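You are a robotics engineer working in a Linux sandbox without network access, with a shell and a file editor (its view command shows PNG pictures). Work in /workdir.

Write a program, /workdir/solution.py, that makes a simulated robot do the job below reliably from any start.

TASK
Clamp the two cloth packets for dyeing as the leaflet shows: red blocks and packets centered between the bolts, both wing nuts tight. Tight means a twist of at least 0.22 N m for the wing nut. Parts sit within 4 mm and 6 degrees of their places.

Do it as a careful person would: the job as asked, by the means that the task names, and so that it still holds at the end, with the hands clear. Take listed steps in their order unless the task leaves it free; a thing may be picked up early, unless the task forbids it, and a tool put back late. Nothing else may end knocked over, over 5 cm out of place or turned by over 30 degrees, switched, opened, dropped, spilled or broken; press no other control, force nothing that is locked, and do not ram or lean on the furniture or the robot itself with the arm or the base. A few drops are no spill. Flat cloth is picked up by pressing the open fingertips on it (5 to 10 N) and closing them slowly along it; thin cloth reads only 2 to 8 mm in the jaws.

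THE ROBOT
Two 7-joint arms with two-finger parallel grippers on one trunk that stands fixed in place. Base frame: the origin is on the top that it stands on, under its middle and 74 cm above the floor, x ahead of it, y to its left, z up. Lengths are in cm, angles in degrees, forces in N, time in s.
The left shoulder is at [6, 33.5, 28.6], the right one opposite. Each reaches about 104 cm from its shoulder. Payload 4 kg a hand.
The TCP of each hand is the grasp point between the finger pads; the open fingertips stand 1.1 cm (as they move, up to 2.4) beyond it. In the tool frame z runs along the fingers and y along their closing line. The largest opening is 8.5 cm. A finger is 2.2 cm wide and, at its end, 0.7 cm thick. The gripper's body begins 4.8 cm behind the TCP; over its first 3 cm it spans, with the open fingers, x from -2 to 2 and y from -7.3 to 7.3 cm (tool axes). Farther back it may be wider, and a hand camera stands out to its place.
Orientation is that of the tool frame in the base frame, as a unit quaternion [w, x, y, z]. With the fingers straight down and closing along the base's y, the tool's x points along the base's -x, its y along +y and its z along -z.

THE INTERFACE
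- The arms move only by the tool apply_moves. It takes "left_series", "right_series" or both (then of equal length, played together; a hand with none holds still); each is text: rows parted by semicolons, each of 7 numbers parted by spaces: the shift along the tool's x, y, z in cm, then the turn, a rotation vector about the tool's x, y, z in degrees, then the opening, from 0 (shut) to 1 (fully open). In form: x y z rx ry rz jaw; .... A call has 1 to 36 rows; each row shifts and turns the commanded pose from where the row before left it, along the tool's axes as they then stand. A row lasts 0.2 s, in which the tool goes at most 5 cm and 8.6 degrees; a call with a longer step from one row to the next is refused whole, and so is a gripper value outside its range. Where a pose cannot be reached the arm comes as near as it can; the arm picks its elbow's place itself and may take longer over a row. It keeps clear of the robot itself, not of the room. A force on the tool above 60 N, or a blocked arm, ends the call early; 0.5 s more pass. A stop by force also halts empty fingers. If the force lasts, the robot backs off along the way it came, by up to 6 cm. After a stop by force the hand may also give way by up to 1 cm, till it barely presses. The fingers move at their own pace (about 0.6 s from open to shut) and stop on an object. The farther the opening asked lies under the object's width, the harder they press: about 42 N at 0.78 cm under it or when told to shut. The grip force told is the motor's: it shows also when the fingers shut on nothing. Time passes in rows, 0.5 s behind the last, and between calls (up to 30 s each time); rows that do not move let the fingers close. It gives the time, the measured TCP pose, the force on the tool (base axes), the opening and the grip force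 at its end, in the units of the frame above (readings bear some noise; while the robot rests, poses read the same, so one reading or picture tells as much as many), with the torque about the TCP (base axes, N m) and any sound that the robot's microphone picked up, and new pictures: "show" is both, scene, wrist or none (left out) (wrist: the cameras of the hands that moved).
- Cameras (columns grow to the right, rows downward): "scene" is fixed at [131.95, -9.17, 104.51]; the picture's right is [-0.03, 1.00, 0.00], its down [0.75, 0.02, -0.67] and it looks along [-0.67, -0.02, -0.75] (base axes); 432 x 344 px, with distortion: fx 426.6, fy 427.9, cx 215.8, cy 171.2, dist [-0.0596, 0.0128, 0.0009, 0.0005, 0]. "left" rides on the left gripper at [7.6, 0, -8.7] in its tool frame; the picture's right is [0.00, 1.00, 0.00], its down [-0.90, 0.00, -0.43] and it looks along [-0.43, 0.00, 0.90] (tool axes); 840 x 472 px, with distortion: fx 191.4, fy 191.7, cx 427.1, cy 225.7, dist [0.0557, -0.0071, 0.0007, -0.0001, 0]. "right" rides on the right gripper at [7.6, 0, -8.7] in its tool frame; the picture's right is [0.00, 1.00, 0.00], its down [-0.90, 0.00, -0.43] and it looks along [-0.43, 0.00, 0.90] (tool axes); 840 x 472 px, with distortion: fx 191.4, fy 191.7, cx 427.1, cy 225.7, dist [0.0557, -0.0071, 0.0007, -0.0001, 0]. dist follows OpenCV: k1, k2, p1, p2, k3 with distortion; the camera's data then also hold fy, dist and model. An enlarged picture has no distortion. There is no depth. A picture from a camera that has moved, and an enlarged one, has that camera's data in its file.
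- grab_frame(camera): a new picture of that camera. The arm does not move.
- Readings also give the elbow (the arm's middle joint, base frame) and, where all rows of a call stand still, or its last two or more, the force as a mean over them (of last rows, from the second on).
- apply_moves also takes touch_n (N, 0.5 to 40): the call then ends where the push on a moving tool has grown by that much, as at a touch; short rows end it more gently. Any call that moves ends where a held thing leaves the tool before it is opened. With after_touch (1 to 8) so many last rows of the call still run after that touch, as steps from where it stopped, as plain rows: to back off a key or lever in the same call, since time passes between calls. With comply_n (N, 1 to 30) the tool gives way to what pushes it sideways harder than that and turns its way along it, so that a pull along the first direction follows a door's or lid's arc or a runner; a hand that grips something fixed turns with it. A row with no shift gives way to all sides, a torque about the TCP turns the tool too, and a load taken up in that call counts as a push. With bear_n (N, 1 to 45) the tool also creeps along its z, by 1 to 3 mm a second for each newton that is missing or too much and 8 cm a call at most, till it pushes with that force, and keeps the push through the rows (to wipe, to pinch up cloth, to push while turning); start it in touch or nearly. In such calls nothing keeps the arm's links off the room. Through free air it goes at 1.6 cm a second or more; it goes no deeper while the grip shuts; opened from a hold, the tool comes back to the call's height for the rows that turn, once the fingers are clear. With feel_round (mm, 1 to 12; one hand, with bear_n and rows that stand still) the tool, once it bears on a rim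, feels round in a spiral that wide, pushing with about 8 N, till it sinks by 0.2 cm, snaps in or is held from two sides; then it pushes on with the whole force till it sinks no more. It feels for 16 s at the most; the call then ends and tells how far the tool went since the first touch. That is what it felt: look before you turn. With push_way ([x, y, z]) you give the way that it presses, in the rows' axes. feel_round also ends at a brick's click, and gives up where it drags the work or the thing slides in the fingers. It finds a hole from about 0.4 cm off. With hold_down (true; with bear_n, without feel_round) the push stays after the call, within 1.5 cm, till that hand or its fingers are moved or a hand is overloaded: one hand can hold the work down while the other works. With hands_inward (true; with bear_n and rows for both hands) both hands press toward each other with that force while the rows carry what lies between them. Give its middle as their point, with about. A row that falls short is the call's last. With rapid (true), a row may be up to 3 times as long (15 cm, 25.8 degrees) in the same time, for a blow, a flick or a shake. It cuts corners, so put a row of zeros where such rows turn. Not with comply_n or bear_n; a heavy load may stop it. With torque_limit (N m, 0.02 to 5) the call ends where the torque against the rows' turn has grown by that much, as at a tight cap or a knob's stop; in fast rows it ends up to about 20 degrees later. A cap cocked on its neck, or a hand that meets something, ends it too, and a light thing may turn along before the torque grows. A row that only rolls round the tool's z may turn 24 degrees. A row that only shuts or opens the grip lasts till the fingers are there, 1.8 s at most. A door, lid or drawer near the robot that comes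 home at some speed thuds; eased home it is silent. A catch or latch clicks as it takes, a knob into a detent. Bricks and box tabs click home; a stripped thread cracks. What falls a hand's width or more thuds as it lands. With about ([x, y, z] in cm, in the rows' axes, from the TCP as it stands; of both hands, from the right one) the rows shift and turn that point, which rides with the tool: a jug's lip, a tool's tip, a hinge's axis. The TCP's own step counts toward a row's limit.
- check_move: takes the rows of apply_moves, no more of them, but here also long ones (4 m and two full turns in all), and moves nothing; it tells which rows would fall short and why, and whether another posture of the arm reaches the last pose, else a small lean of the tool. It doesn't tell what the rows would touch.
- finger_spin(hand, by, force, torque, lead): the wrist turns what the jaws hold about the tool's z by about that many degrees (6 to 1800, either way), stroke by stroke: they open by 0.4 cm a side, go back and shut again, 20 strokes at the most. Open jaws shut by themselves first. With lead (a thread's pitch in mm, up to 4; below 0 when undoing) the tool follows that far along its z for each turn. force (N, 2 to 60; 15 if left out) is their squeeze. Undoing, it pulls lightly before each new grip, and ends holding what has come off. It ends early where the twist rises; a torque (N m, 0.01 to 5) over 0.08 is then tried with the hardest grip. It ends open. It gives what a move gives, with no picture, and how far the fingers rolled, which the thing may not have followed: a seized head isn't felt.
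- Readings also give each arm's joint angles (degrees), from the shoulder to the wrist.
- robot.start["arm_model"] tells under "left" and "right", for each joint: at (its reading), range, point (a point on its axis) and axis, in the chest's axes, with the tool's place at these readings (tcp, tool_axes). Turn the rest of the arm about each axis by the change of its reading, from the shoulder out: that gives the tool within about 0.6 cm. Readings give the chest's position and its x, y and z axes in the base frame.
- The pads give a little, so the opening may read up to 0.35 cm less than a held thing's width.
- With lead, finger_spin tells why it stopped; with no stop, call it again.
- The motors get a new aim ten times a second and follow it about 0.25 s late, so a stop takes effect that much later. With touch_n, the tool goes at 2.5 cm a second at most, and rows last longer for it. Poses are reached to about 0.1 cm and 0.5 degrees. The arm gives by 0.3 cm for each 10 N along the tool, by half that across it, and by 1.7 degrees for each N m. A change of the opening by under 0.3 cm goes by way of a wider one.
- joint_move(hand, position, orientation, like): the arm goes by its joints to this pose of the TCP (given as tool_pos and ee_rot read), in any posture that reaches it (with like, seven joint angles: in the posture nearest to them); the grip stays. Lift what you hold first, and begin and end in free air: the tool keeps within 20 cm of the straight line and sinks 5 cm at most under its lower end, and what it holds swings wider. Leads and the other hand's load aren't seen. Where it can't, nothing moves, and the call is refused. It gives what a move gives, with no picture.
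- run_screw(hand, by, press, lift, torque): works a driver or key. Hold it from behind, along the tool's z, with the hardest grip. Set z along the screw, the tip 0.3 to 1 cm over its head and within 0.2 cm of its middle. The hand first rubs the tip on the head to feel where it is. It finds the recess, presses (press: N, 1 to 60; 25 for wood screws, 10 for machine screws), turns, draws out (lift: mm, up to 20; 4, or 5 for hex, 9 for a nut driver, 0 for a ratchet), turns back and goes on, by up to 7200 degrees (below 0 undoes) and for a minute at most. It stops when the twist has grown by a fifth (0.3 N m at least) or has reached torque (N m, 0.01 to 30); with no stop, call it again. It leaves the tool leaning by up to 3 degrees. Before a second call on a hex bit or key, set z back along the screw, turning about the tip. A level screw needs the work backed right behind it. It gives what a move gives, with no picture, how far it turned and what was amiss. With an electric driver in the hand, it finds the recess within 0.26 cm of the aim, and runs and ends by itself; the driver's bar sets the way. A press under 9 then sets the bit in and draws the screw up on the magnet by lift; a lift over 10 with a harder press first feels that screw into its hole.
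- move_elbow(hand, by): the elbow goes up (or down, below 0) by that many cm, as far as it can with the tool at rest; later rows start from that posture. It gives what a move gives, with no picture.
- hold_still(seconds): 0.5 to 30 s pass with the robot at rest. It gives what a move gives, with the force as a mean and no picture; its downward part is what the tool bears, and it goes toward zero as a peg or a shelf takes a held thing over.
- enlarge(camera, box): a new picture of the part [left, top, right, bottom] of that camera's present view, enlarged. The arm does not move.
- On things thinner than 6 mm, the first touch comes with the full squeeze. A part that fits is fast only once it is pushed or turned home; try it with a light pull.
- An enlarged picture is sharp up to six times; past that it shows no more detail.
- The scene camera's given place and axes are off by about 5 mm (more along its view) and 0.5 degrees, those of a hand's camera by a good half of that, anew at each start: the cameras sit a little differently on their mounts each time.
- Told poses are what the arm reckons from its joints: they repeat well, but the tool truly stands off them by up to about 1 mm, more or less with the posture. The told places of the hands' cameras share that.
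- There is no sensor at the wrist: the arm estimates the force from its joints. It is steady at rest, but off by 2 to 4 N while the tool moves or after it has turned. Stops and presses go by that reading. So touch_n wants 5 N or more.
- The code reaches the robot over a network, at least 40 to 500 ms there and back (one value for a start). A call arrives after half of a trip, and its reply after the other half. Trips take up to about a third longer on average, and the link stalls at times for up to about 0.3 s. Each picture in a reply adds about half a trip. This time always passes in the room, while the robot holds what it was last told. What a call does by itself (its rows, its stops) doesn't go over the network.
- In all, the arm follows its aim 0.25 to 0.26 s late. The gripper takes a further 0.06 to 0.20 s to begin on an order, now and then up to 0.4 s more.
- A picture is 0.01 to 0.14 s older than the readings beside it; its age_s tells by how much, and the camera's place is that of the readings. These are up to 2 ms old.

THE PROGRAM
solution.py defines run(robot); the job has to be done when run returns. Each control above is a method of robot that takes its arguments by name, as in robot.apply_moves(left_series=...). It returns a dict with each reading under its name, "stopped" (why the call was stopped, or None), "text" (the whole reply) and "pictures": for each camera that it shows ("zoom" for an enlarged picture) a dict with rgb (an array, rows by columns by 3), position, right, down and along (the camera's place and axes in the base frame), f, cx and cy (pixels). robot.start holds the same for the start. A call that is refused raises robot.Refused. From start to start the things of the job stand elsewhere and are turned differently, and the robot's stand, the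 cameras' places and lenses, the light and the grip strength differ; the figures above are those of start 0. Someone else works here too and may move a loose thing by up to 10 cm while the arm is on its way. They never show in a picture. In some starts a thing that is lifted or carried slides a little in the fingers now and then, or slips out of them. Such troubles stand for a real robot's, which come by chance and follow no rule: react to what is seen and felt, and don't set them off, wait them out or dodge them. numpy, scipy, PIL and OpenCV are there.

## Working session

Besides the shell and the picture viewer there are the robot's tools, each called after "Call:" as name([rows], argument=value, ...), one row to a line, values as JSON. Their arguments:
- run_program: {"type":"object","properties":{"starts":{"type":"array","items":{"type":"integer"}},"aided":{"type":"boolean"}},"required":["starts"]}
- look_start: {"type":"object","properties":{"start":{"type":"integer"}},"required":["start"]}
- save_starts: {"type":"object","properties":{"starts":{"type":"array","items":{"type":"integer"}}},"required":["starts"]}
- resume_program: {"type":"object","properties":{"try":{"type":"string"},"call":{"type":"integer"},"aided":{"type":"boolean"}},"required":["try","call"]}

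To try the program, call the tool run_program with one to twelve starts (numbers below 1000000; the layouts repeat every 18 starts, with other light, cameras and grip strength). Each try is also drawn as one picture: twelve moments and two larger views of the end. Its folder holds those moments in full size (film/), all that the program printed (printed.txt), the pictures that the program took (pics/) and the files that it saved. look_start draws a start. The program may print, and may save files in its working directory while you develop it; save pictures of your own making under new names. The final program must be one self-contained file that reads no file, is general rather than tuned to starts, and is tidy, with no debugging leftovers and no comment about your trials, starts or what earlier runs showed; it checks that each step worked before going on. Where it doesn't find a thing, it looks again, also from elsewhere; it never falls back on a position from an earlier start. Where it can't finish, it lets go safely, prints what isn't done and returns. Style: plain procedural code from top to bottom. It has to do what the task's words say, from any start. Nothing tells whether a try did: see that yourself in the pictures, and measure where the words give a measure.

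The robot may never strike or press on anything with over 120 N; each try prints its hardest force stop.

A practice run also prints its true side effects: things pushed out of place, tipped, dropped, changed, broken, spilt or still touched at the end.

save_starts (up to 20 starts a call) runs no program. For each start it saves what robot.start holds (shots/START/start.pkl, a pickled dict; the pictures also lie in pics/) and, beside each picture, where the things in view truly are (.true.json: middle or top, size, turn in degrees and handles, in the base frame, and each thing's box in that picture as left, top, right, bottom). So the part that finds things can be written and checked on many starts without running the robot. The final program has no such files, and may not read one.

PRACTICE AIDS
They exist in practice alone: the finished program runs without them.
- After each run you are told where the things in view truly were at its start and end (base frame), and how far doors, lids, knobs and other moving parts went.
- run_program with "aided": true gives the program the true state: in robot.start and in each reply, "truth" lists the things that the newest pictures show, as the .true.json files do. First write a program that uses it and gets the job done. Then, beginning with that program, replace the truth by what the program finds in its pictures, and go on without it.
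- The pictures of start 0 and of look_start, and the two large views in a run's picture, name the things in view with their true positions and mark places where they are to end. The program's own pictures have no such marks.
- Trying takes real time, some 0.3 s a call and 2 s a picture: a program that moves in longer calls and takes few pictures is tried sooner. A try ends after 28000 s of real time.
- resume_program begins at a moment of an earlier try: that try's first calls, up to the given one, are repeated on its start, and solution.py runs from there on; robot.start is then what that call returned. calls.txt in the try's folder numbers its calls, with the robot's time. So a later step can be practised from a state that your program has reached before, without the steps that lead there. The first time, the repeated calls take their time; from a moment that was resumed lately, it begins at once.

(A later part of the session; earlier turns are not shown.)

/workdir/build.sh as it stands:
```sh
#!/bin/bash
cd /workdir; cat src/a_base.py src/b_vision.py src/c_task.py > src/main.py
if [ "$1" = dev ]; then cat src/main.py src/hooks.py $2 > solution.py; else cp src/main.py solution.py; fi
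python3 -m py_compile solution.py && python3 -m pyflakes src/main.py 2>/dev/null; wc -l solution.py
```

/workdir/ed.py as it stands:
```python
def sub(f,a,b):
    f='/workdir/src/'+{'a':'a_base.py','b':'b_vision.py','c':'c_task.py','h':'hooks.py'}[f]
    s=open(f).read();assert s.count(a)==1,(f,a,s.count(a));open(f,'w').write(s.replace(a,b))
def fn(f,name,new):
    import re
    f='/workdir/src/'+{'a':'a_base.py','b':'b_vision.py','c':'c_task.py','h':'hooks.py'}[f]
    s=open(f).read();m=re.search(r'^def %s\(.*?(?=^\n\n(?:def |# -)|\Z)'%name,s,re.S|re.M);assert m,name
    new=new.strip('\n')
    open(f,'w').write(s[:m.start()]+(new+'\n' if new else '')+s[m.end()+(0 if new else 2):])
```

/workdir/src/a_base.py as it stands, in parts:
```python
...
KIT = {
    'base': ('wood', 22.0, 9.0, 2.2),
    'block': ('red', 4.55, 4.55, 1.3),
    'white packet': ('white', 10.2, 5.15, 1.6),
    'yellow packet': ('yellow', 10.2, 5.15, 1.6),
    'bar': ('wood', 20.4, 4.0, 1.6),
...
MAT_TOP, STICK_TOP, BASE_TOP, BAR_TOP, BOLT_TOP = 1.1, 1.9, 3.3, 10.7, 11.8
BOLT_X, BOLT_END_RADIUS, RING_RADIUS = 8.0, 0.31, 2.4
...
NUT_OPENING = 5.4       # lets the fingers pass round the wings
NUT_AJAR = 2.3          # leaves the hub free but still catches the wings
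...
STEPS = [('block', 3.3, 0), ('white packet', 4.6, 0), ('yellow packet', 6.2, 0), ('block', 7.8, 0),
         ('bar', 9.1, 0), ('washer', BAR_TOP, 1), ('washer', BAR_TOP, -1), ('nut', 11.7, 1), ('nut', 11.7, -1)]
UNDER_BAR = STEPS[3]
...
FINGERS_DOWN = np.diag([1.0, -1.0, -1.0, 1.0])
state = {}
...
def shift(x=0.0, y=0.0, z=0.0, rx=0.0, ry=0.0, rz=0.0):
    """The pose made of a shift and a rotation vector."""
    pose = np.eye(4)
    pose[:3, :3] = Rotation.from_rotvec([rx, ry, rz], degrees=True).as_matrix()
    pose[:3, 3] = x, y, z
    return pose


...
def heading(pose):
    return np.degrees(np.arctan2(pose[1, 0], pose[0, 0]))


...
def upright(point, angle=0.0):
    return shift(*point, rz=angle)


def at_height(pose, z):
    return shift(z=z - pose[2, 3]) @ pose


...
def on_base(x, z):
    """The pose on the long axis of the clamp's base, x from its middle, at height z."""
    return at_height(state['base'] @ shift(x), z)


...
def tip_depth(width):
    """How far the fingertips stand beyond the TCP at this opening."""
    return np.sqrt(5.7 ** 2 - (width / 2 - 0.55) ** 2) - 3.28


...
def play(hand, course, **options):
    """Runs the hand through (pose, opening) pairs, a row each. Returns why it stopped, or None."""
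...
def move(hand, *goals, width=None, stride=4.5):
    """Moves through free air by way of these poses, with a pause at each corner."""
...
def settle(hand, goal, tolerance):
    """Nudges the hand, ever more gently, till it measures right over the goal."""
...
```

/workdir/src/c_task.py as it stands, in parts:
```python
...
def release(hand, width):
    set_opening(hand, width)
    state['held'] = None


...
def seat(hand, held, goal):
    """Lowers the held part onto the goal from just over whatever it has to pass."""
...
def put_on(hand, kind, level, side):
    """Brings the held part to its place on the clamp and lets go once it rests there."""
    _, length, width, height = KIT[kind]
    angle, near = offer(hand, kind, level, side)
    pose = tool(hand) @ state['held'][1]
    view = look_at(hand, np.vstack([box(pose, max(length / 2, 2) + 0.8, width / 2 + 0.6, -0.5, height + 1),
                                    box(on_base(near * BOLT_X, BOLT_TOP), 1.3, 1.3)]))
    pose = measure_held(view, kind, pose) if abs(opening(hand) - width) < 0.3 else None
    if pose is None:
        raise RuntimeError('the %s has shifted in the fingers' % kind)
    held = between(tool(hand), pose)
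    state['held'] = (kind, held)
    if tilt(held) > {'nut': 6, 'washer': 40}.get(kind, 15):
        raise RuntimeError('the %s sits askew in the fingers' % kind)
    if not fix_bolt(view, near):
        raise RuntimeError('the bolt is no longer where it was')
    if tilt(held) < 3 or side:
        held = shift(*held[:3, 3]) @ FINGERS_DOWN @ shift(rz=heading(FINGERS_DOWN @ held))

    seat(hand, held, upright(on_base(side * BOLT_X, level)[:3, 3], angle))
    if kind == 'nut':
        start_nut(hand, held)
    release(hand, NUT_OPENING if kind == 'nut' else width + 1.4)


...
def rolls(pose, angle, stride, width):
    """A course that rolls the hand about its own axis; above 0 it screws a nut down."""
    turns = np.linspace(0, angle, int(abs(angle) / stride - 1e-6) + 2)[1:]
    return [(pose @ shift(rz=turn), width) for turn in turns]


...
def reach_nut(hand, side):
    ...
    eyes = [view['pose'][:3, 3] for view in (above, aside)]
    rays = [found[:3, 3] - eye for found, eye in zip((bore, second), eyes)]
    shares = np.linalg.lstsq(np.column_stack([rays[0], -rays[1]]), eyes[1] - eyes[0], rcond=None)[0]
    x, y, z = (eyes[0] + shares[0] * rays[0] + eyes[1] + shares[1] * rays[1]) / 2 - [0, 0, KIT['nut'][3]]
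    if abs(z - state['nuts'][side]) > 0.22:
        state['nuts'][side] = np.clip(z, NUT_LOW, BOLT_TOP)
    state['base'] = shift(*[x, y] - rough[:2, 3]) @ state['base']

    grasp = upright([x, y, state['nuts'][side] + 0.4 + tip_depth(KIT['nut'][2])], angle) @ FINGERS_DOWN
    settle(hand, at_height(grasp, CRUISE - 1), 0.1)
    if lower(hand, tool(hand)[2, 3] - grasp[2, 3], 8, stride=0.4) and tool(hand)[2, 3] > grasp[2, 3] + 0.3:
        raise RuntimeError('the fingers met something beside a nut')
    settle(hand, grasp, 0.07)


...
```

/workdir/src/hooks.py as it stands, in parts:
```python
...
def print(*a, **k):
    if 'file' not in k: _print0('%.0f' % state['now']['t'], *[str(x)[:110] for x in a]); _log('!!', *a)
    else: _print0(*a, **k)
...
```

```bash
cd /workdir && for d in runs/02[0-9]_* runs/03[0-5]_*; do [ -f $d/log.txt ] && grep -H '!!' $d/log.txt | grep -v Done | sed 's/.*!! //' ; done | cut -c1-70 | sort | uniq -c | sort -rn | head -30
python3 - <<'E'
import glob,re,numpy as np
out=[]
for d in sorted(glob.glob('/workdir/runs/02[0-9]_*')+glob.glob('/workdir/runs/03[0-5]_*')):
    try: L=open(d+'/log.txt').read().split('\n')
    except: continue
    on=False
    for i,l in enumerate(L):
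        if re.search(r'== put_on \(\w+ nut',l): on=True; b=None; seq=[]; mh=None
        elif on:
            if 'measure_held' in l: mh=l
            m=re.search(r"#\d+ \w \d+ \{'touch_n': 6\} D\[(\S+) (\S+) (\S+)\|",l)
            if m: seq.append(float(m[3]))
            if '!!' in l or re.search(r'put_on .*->',l) or '== let_go' in l:
                on=False
                dm=re.search(r'cmd \[(.*?)\]',mh or '')
                out.append((d[-12:],seq,dm[1] if dm else None))
print(len(out))
for o in out:
    v=[abs(float(x)) for x in o[2].split()] if o[2] else [9]
    if len(o[1])!=1 or max(v[:3])>0.12 or max(v[3:])>2: print(o)
E
```

```text
     22 Trying again: the nut is no longer where it was
     14 Trying again: the fallen nut is no longer where it was
      7 Trying again: the fingers met something beside the nut
      7 Trying again: row 2 steps farther than a row can; nothing moved
      6 Trying again: the block is no longer where it was
      4 Trying again: the yellow packet is no longer where it was
      3 Trying again: the white packet is no longer where it was
      3 Trying again: the fingers did not close well on a nut
      3 Trying again: the bolt is no longer where it was
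      3 Trying again: the arm does not reach its place
      3 Trying again: a move was stopped: stopped in row 2 (left hand): the he
      2 Trying again: the washer does not go down to its place
      2 Trying again: the fingers did not close well on the fallen nut
      2 Gave up: the nut could not be put in its place. Not done: nut, tighten
      2 Gave up: row 2 steps farther than a row can; nothing moved. Not done: 
      1 Trying again: the washer is no longer where it was
      1 Trying again: the nut has shifted in the fingers
      1 Trying again: the nut does not go down to its place
      1 Trying again: the bar has shifted in the fingers
      1 Trying again: the bar does not go down to its place
      1 Trying again: a move was stopped: stopped in row 9 (right hand): the h
      1 Trying again: a move was stopped: stopped in row 4 (left hand): the he
      1 Gave up: the fingers did not close well on a nut. Not done: tightening
      1 8 0.8 0.05 2.0 z0 3.59 za 3.67 z1 3.71 w 2.20 g 6 2.2 3.7 1 54.0 
      1 8 0.8 0 2.1 z0 3.60 za 3.60 z1 3.64 w 2.24 g 4 2.24 3.7 0 60.0 
      1 8 0.8 0 2.0 z0 3.61 za 3.61 z1 3.66 w 2.20 g 9 2.2 3.7 0 54.0 
      1 8 0.8 0 0 z0 3.60 za 3.60 z1 3.79 w 0.00 g 32 0.0 1.2 0 60.0 stopped i
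      1 8 0.4 0 2.0 z0 3.59 za 3.59 z1 3.76 w 2.00 g 0 2.0 1.2 0 59.0 
      1 4 0.5 0 2.0 z0 3.55 za 3.55 z1 3.75 w 2.00 g 0 2.0 1.2 0 59.0 
      1 25 0.8 0 2.0 z0 3.70 za 3.70 z1 3.74 w 2.20 g 8 2.2 3.6 1 58.0 
30
('034_start400', [13.81], '-0.09  0.06  0.34  0.   -0.   -0.21')
('034_start401', [14.6], '-0.05 -0.01 -0.31 -0.   -0.   -0.3 ')
('034_start407', [13.64], '-0.05  0.11  0.49  0.   -0.   -0.25')
```

```bash
cd /workdir && cat src/b_vision.py
```

```text
# ---------------------------------------------------------------- pictures

def as_view(picture, camera):
    """A picture with the corrected pose of its camera and a mask for each tone."""
    view = dict(picture, told=np.eye(4))
    view['told'][:3] = np.column_stack([picture[key] for key in ('right', 'down', 'along', 'position')])
    if camera in HANDS:
        view['told'][:3, 3] = transform(tool(camera), [CAMERA_X, 0, CAMERA_Z])
    view['pose'] = view['told'] @ state['mount'].get(camera, np.eye(4))
    view['rgb'] = np.asarray(picture['rgb'], np.float32)
    logs = np.log(cv2.GaussianBlur(view['rgb'], (0, 0), 0.8) + 4)
    tone = np.dstack([logs[..., 0] - logs[..., 1], logs[..., 1] - logs[..., 2], logs.mean(axis=2)])
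    blue = (tone[..., 0] < -0.05) & (tone[..., 1] < -0.08) & (tone[..., 2] > 3.5)
    if blue.mean() > 0.05 or (camera not in state['mat_tone'] and blue.any()):
        state['mat_tone'][camera] = np.median(tone[blue], axis=0)
    tone -= state['mat_tone'].get(camera, (-0.15, -0.2, 4.8))
    nearest = np.argmin([np.hypot(tone[..., 0] - a, tone[..., 1] - b) for a, b in TONES.values()], axis=0)
    for index, name in enumerate(TONES):
        darkest = {'white': -0.2, 'wood': -0.7, 'red': -1.4}.get(name, -1.0)
        view[name] = np.float32((nearest == index) & (tone[..., 2] > darkest))
    return view


def project(view, points):
    """The pixels that show these points; far outside the picture for what lies out of sight."""
    local = transform(np.linalg.inv(view['pose']), points)
    x, y = np.moveaxis(local[..., :2] / np.maximum(local[..., 2:], 1e-3), -1, 0)
    k1, k2, p1, p2, k3 = view.get('dist', np.zeros(5))
    r2 = np.minimum(x * x + y * y, 7.0)
    gain = 1 + r2 * (k1 + r2 * (k2 + r2 * k3))
    x, y = x * gain + 2 * p1 * x * y + p2 * (r2 + 2 * x * x), y * gain + 2 * p2 * x * y + p1 * (r2 + 2 * y * y)
    pixels = np.stack([view['cx'] + view['f'] * x, view['cy'] + view.get('fy', view['f']) * y], axis=-1)
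    return np.clip(pixels, -1e4, 1e4)


def sample(image, pixels):
    return cv2.remap(image, np.float32(pixels), None, cv2.INTER_LINEAR)


def shows(view, layer, points):
    """What a layer of the view (a tone's mask, or 'rgb') holds at this grid of points."""
    return sample(view[layer], project(view, points))


def grid(pose, half, cell):
    """The points of a square in the pose's x-y plane; rows run along y, columns along x."""
    ticks = np.arange(-round(half / cell), round(half / cell) + 1) * cell
    x, y = np.meshgrid(ticks, ticks)
    return transform(pose, np.dstack([x, y, np.zeros_like(x)]))


def box(pose, half_x, half_y, low=0.0, high=0.0):
    return transform(pose, list(itertools.product((-half_x, half_x), (-half_y, half_y), (low, high))))


def look(camera):
    return as_view(call('grab_frame', camera=camera)['pictures'][camera], camera)


def look_at(hand, points):
    """An enlarged picture of these points from the hand's camera."""
    lens = dict(state['lens'][hand], pose=tool(hand) @ state['lens'][hand]['in_tool'] @ state['mount'][hand])
    size = np.array(lens['rgb'].shape[1::-1], float)
    pixels = np.clip(project(lens, points), 0, size)
    half = size / 2 * np.clip((np.ptp(pixels, axis=0) / size).max(), 1 / 6, 1)
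    middle = np.clip((pixels.min(axis=0) + pixels.max(axis=0)) / 2, half, size - half)
    frame = [int(value) for value in np.r_[middle - half, middle + half]]
    return as_view(call('enlarge', camera=hand, box=frame)['pictures']['zoom'], hand)


# ---------------------------------------------------------------- fitting shapes to pictures

def circle(radius, z=0.0, x=0.0):
    angles = np.linspace(0, 2 * np.pi, 48, endpoint=False)
    return np.column_stack([x + radius * np.cos(angles), radius * np.sin(angles), np.full(48, z)])


def bodies(kind):
    """The convex pieces of a part, each as its corners."""
    _, length, width, height = KIT[kind]
    if kind not in ROUND:
        return [box(np.eye(4), length / 2, width / 2, 0, height)]
    pieces = [np.vstack([circle(width / 2), circle(width / 2, height - (0.07 if kind == 'nut' else 0))])]
    if kind == 'nut':
        pieces += [np.array([(side * x, y, z) for x, z in WING for y in (-0.19, 0.19)]) for side in (-1, 1)]
    return pieces


def holes(kind):
    """The upper rims of a part's holes."""
    places = (-BOLT_X, BOLT_X) if kind == 'bar' else (0,)
    return [circle(HOLE_RADIUS[kind], KIT[kind][3], x) for x in places] if kind in HOLE_RADIUS else []


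def outline(view, pose, pieces, rims):
    """Points on the pieces' joint silhouette and on the rims, and their normals in the picture."""
    hulls = []
    for corners in pieces + rims:
        pixels = np.float32(project(view, transform(pose, corners)))
        order = cv2.convexHull(pixels, returnPoints=False)[:, 0]
        hulls.append((corners[order], pixels[order]))
    points, normals = [], []
    for index, (corners, pixels) in enumerate(hulls):
        sides = np.roll(pixels, -1, axis=0) - pixels
        lengths = np.linalg.norm(sides, axis=1) + 1e-6
        count = 80 if index == 0 else 36
        along = np.interp((np.arange(count) + 0.5) / count * lengths.sum(), np.r_[0, np.cumsum(lengths)],
                          np.arange(len(lengths) + 1))
        for side, share in zip(along.astype(int), along % 1):
            pixel = tuple(float(value) for value in pixels[side] + share * sides[side])
            others = [hull for other, (_, hull) in enumerate(hulls[:len(pieces)]) if other != index < len(pieces)]
            if all(cv2.pointPolygonTest(hull, pixel, False) < 0 for hull in others):
                points.append(corners[side] + share * (corners[(side + 1) % len(corners)] - corners[side]))
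                normals.append(np.array([sides[side, 1], -sides[side, 0]]) / lengths[side])
    return np.array(points), np.array(normals)


def fit(view, tone, pieces, rims, start, give, bands):
    """Fits a shape to the edges of a tone's mask, or to any edges if the tone is 'rgb'.

    give tells how freely each of the pose's six numbers may change; each of the bands is how far
    one round searches. Returns the pose and the share of the outline that lies on an edge.
    """
    change, give = np.zeros(6), np.array(give, float)
    for band in bands:
        pose = start @ shift(*change * give)
        points, normals = outline(view, pose, pieces, rims)
        scale = view['f'] / np.maximum(transform(between(view['pose'], pose), points)[:, 2], 1.0)
        pixels = project(view, transform(pose, points))
        offsets = np.linspace(-band, band, 41) * scale[:, None]
        lines = pixels[:, None] + normals[:, None] * offsets[..., None]
        slope = gaussian_filter1d(sample(view[tone], lines), 2, axis=1, order=1)
        slope = np.linalg.norm(slope, axis=2) / 40 if tone == 'rgb' else -slope
        best = (slope * np.exp(-0.5 * np.linspace(-1, 1, 41) ** 2)).argmax(axis=1)
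        rows = np.arange(len(points))
        inside = sample(np.ones_like(view['mat']), lines).min(axis=1) > 0.99
        seen = inside & (slope[rows, best] > 0.02) & (best > 1) & (best < 39)
        found = lines[rows, best]

        def misses(values):
            moved = project(view, transform(start @ shift(*values * give), points))
            return (((moved - found) * normals).sum(axis=1) / scale)[seen]

        change = least_squares(lambda values: np.r_[misses(values) / (band / 5), 0.5 * values], change,
                               loss='cauchy').x
    return start @ shift(*change * give), (np.abs(misses(change)) < band / 3).sum() / len(points)


def find_circle(view, near, radius, reach, bore=None):
    """The circle of this radius in the plane of the pose near, within reach of it, or None.

    With a bore, a second circle of that radius is sought along with it, about the same middle.
    """
    cell, radii = radius / 16, [radius] + [bore] * bool(bore)
    image = cv2.GaussianBlur(shows(view, 'rgb', grid(near, reach + 1.3 * radius, cell)), (0, 0), 1.0)
    gx, gy = cv2.Sobel(image, -1, 1, 0) / 8, cv2.Sobel(image, -1, 0, 1) / 8
    xx, xy, yy = (gx * gx).sum(axis=2), (gx * gy).sum(axis=2), (gy * gy).sum(axis=2)
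    x, y = np.meshgrid(np.arange(-20.0, 21), np.arange(-20.0, 21))
    r2 = x * x + y * y + 1e-6
    rings = [np.exp(-0.5 * (np.sqrt(r2) - each / cell) ** 2) for each in radii]
    ring = np.mean([each / each.sum() for each in rings], axis=0) / r2
    votes = (cv2.filter2D((xx - yy) / (xx + yy + 12), -1, ring * (x * x - y * y))
             + cv2.filter2D(2 * xy / (xx + yy + 12), -1, ring * 2 * x * y))[20:-20, 20:-20]
    row, column = np.array(np.unravel_index(votes.argmax(), votes.shape)) - len(votes) // 2
    start = near @ shift(column * cell, row * cell)
    pose, share = fit(view, 'rgb', [], [circle(each) for each in radii], start, (radius, radius, 1, 0, 0, 0),
                      (0.25 * radius, 0.15 * radius))
    if votes.max() < 0.35 or share < 0.45:
        return None
    eye, middle = transform(np.linalg.inv(near), [view['pose'][:3, 3], pose[:3, 3]])
    return near @ shift(*eye + (middle - eye) * eye[2] / (eye[2] - middle[2]))


def footprint(kind, angle, cell):
    """On a grid round the part's middle, how far each cell lies outside the part."""
    _, length, width, _ = KIT[kind]
    x, y, _ = np.moveaxis(grid(shift(rz=-angle), length / 2 + 4.5, cell), -1, 0)
    return np.hypot(x, y) - width / 2 if kind in ROUND else np.maximum(abs(x) - length / 2, abs(y) - width / 2)


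def mean_under(image, mask):
    return cv2.filter2D(image, -1, np.float32(mask / mask.sum()), borderType=cv2.BORDER_CONSTANT)


def off_clamp(view):
    """A mask of the pixels in which the clamp, as far as it is built, does not show."""
    mask = np.ones_like(view['mat'])
    stack = box(state['base'], 10.4 if state['top'] > 10 else 5.4, 2.8, 0, state['top'] - MAT_TOP)
    for corners in box(state['base'], 11.2, 4.7, 0, 2.3), stack:
        cv2.fillConvexPoly(mask, cv2.convexHull(np.int32(project(view, corners))), 0)
    return mask


def spot(view, kind, near, half, loose=False):
    """Rough poses of a part that lies at the height of near and within half of it, the best first.

    A loose part is sought off the clamp, on the mat or close by it.
    """
    tone, length, width, height = KIT[kind]
    cell, gap, weight, least = (0.1, 0.5, 2.0, 0.3) if length < 3 else (0.25, 0.4, 1.0, 0.4 if kind == 'base' else 0.55)
    points = grid(upright(near[:3, 3] + [0, 0, height / 2]), half + length / 2 + 2, cell)
    pixels = project(view, points)
    own, mat = sample(view[tone] * off_clamp(view) if loose else view[tone], pixels), sample(view['mat'], pixels)
    if loose:
        own *= off_mat(points) < (-0.3 if tone == 'white' else 9)
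    angles = [0] if kind in ROUND else np.arange(0, 180, 5)
    scores = []
    for angle in angles:
        outside = footprint(kind, angle, cell)
        body = (outside < 0) & (outside > (-0.7 if kind == 'washer' else -width))
        rim = (outside > gap) & (outside < gap + 1.2)
        score = mean_under(own, body) - weight * mean_under(own, rim)
        if kind in ('base', 'bar') or (loose and tone == 'white'):
            score *= np.minimum(1, 3 * mean_under(mat, rim))
        scores.append(score)
    best, turn = np.max(scores, axis=0), np.argmax(scores, axis=0)
    best[np.abs(points - near[:3, 3])[..., :2].max(axis=2) > half] = 0
    poses = []
    while len(poses) < 8 and best.max() > least:
        index = np.unravel_index(best.argmax(), best.shape)
        poses.append(upright([*points[index][:2], near[2, 3]], angles[turn[index]]))
        best[np.linalg.norm(points - points[index], axis=2) < max(2.2, 0.7 * length)] = 0
    return poses


def long_axis(points):
    """The direction in which these points spread the most."""
    (xx, xy), (_, yy) = np.cov(points[:, :2].T)
    return np.degrees(np.arctan2(2 * xy, xx - yy)) / 2


def wing_angle(view, nut):
    """The direction of a nut's wings in a picture from above, or None unless both show as thin blades."""
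    level = upright(transform(nut, [0, 0, 1.8]))
    points = grid(level, 2.4, 0.04)
    offsets = (points - level[:3, 3])[..., :2]
    radius = np.linalg.norm(offsets, axis=2)
    wings = offsets[(shows(view, 'yellow', points) > 0.5) & (radius > 1.15) & (radius < 2.1)]
    if not 0.16 < len(wings) * 0.04 ** 2 < 1.25 or np.linalg.norm(wings.mean(axis=0)) > 0.9:
        return None
    return long_axis(wings)


def measure_fallen(view, rough):
    """The place to grip a nut that lies on its side across its wings, with x away from its hub, or None."""
    points = grid(rough @ shift(z=0.6), 4.0, 0.05)
    count, labels, sizes, _ = cv2.connectedComponentsWithStats(np.uint8(shows(view, 'yellow', points) > 0.5))
    patches = [points[labels == index] for index in range(1, count) if 4 < sizes[index, -1] * 0.05 ** 2 < 7]
    for patch in patches:
        middle = at_height(upright(patch.mean(axis=0), long_axis(patch) + 90), rough[2, 3])
        x, y, _ = transform(np.linalg.inv(middle), patch).T
        if 3.4 < np.ptp(y) < 4.6 and abs(x[abs(y) < 0.5].mean()) > 0.25:
            return middle @ shift(0, (y.min() + y.max()) / 2, rz=180 * (x[abs(y) < 0.5].mean() > 0)) @ shift(0.15)
    return None


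def measure(view, kind, rough, reach=0.9):
    """The exact pose of a part that lies flat near the rough pose, or None."""
    tone, _, width, height = KIT[kind]
    if kind == 'fallen nut':
        return measure_fallen(view, rough)
    if kind in ('washer', 'nut'):
        top = find_circle(view, rough @ shift(z=height), width / 2 if kind == 'washer' else HOLE_RADIUS[kind], reach)
        if top is None:
            return None
        pose = top @ shift(z=-height)
        angle = wing_angle(view, pose) if kind == 'nut' else 0
        return None if angle is None else upright(pose[:3, 3], angle)
    pose, share = fit(view, tone, bodies(kind), [], rough, (1, 1, 0, 0, 0, 10 * (kind not in ROUND)), (1.2, 0.6, 0.4))
    return pose if share > 0.4 else None


def measure_held(view, kind, pose):
    """The exact pose of a part that the fingers took at this pose, or None if it is far from it."""
    tone, _, width, height = KIT[kind]
    if kind == 'washer':
        middle = pose @ shift(z=height)
        seen = find_circle(view, middle, width / 2, 1.0, HOLE_RADIUS[kind])
        if seen is None:
            return None
        # Its size tells the distance poorly. Where it shows is taken for a slide along the fingers.
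        eye, point = between(middle, view['pose'])[:3, 3], between(middle, seen)[:3, 3]
        ray = point - eye
        return pose @ shift(*eye - ray * (eye[:2] @ ray[:2]) / (ray[:2] @ ray[:2]))
    if kind == 'nut':
        fits = [fit(view, tone, bodies(kind), [], pose @ shift(z=z), (0.02, 0.1, 0.3, 0, 0, 1), (0.3, 0.2, 0.12))
                for z in (0, -0.4, 0.4)]
        rough, _ = max(fits, key=lambda found: found[1])
        seen, share = fit(view, 'rgb', bodies(kind), holes(kind), rough, (0.1, 0.1, 0.3, 0, 0, 3), (0.15, 0.1, 0.07))
        return seen if share > 0.45 and apart(seen, pose) < 0.3 and abs(seen[2, 3] - pose[2, 3]) < 0.5 else None
    if kind == 'bar':
        hole = find_circle(view, pose @ shift(BOLT_X, 0, height), HOLE_RADIUS[kind], 2.0)
        if hole is None:
            return None
        seen, share = fit(view, 'rgb', bodies(kind), holes(kind), hole @ shift(-BOLT_X, 0, -height),
                          (0.3, 0.1, 0.3, 0, 5, 1), (0.5, 0.3, 0.15))
    else:
        seen, share = fit(view, tone, bodies(kind), [], pose, (1, 0.1, 0.1, 0, 3, 1), (1.2, 0.6, 0.4))
    return seen if share > 0.4 and abs(between(pose, seen)[1, 3]) < 0.3 else None
```

```bash
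cd /workdir && cp src/c_task.py dev/c_task_before_slip.py && cp src/a_base.py dev/a_base_before_slip.py && python3 - <<'E'
from ed import *
sub('c','''    seat(hand, held, upright(on_base(side * BOLT_X, level)[:3, 3], angle))
    if kind == 'nut':
        start_nut(hand, held)
    release(hand, NUT_OPENING if kind == 'nut' else width + 1.4)
''','''    goal = upright(on_base(side * BOLT_X, level)[:3, 3], angle)
    if kind == 'nut':
        start_nut(hand, held, goal)
    else:
        seat(hand, held, goal)
        release(hand, width + 1.4)
''')
fn('c','start_nut','''def round_nut(nut, angle):
    """The tool pose with this heading that has the fingers at the hub of the nut."""
    return upright(nut[:3, 3] + [0, 0, 0.4 + tip_depth(KIT['nut'][2])], angle) @ FINGERS_DOWN


def start_nut(hand, held, goal):
    """Lets the held nut slip onto its bolt and pushes the wings round, so that the thread takes it.

    In a firm grip the nut would jolt the loose clamp as it meets the bolt, and shift the stack.
    """
    start = at_height(goal, BOLT_TOP + 0.35) @ np.linalg.inv(held)
    move(hand, shift(z=0.6) @ start, start, stride=2)
    settle(hand, start, 0.06)
    release(hand, NUT_AJAR)
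    grasp = round_nut(goal, heading(start))
    if play(hand, [(grasp, NUT_AJAR)] * 2 + rolls(grasp, 250, 12.5, NUT_AJAR)):
        raise RuntimeError('the nut does not start on its bolt')
    release(hand, NUT_OPENING)
''')
sub('c','''    grasp = upright([x, y, state['nuts'][side] + 0.4 + tip_depth(KIT['nut'][2])], angle) @ FINGERS_DOWN
''','''    grasp = round_nut(upright([x, y, state['nuts'][side]]), angle)
''')
sub('a',"('nut', 11.7, 1), ('nut', 11.7, -1)]","('nut', 11.65, 1), ('nut', 11.65, -1)]")
E
grep -n "def start_nut" -B8 -A18 src/c_task.py; grep -n "bear_n" src/*.py; ./build.sh dev
```

```text
558-    return [(pose @ shift(rz=turn), width) for turn in turns]
559-
560-
561-def round_nut(nut, angle):
562-    """The tool pose with this heading that has the fingers at the hub of the nut."""
563-    return upright(nut[:3, 3] + [0, 0, 0.4 + tip_depth(KIT['nut'][2])], angle) @ FINGERS_DOWN
564-
565-
566:def start_nut(hand, held, goal):
567-    """Lets the held nut slip onto its bolt and pushes the wings round, so that the thread takes it.
568-
569-    In a firm grip the nut would jolt the loose clamp as it meets the bolt, and shift the stack.
570-    """
571-    start = at_height(goal, BOLT_TOP + 0.35) @ np.linalg.inv(held)
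572-    move(hand, shift(z=0.6) @ start, start, stride=2)
573-    settle(hand, start, 0.06)
574-    release(hand, NUT_AJAR)
575-    grasp = round_nut(goal, heading(start))
576-    if play(hand, [(grasp, NUT_AJAR)] * 2 + rolls(grasp, 250, 12.5, NUT_AJAR)):
577-        raise RuntimeError('the nut does not start on its bolt')
578-    release(hand, NUT_OPENING)
579-
580-
581-def reach_nut(hand, side):
582-    """Brings the open hand round the nut on this bolt."""
583-    rough = on_base(side * BOLT_X, state['nuts'][side])
584-    travel(hand, over(hand, rough, outward(hand, rough), CAMERA_X))
src/a_base.py:198:        elif stopped or 'bear_n' in options or np.linalg.norm(miss[:3]) > 0.4:
src/c_task.py:668:    play(hand, [(state['aim'][hand], 0)] * 5, bear_n=12, push_way=downward, hold_down=True)
src/main.py:198:        elif stopped or 'bear_n' in options or np.linalg.norm(miss[:3]) > 0.4:
src/main.py:1170:    if play(hand, course, bear_n=4) or tool(hand)[2, 3] < height - 0.5:
src/main.py:1261:    play(hand, [(state['aim'][hand], 0)] * 5, bear_n=12, push_way=downward, hold_down=True)
1461 solution.py
```

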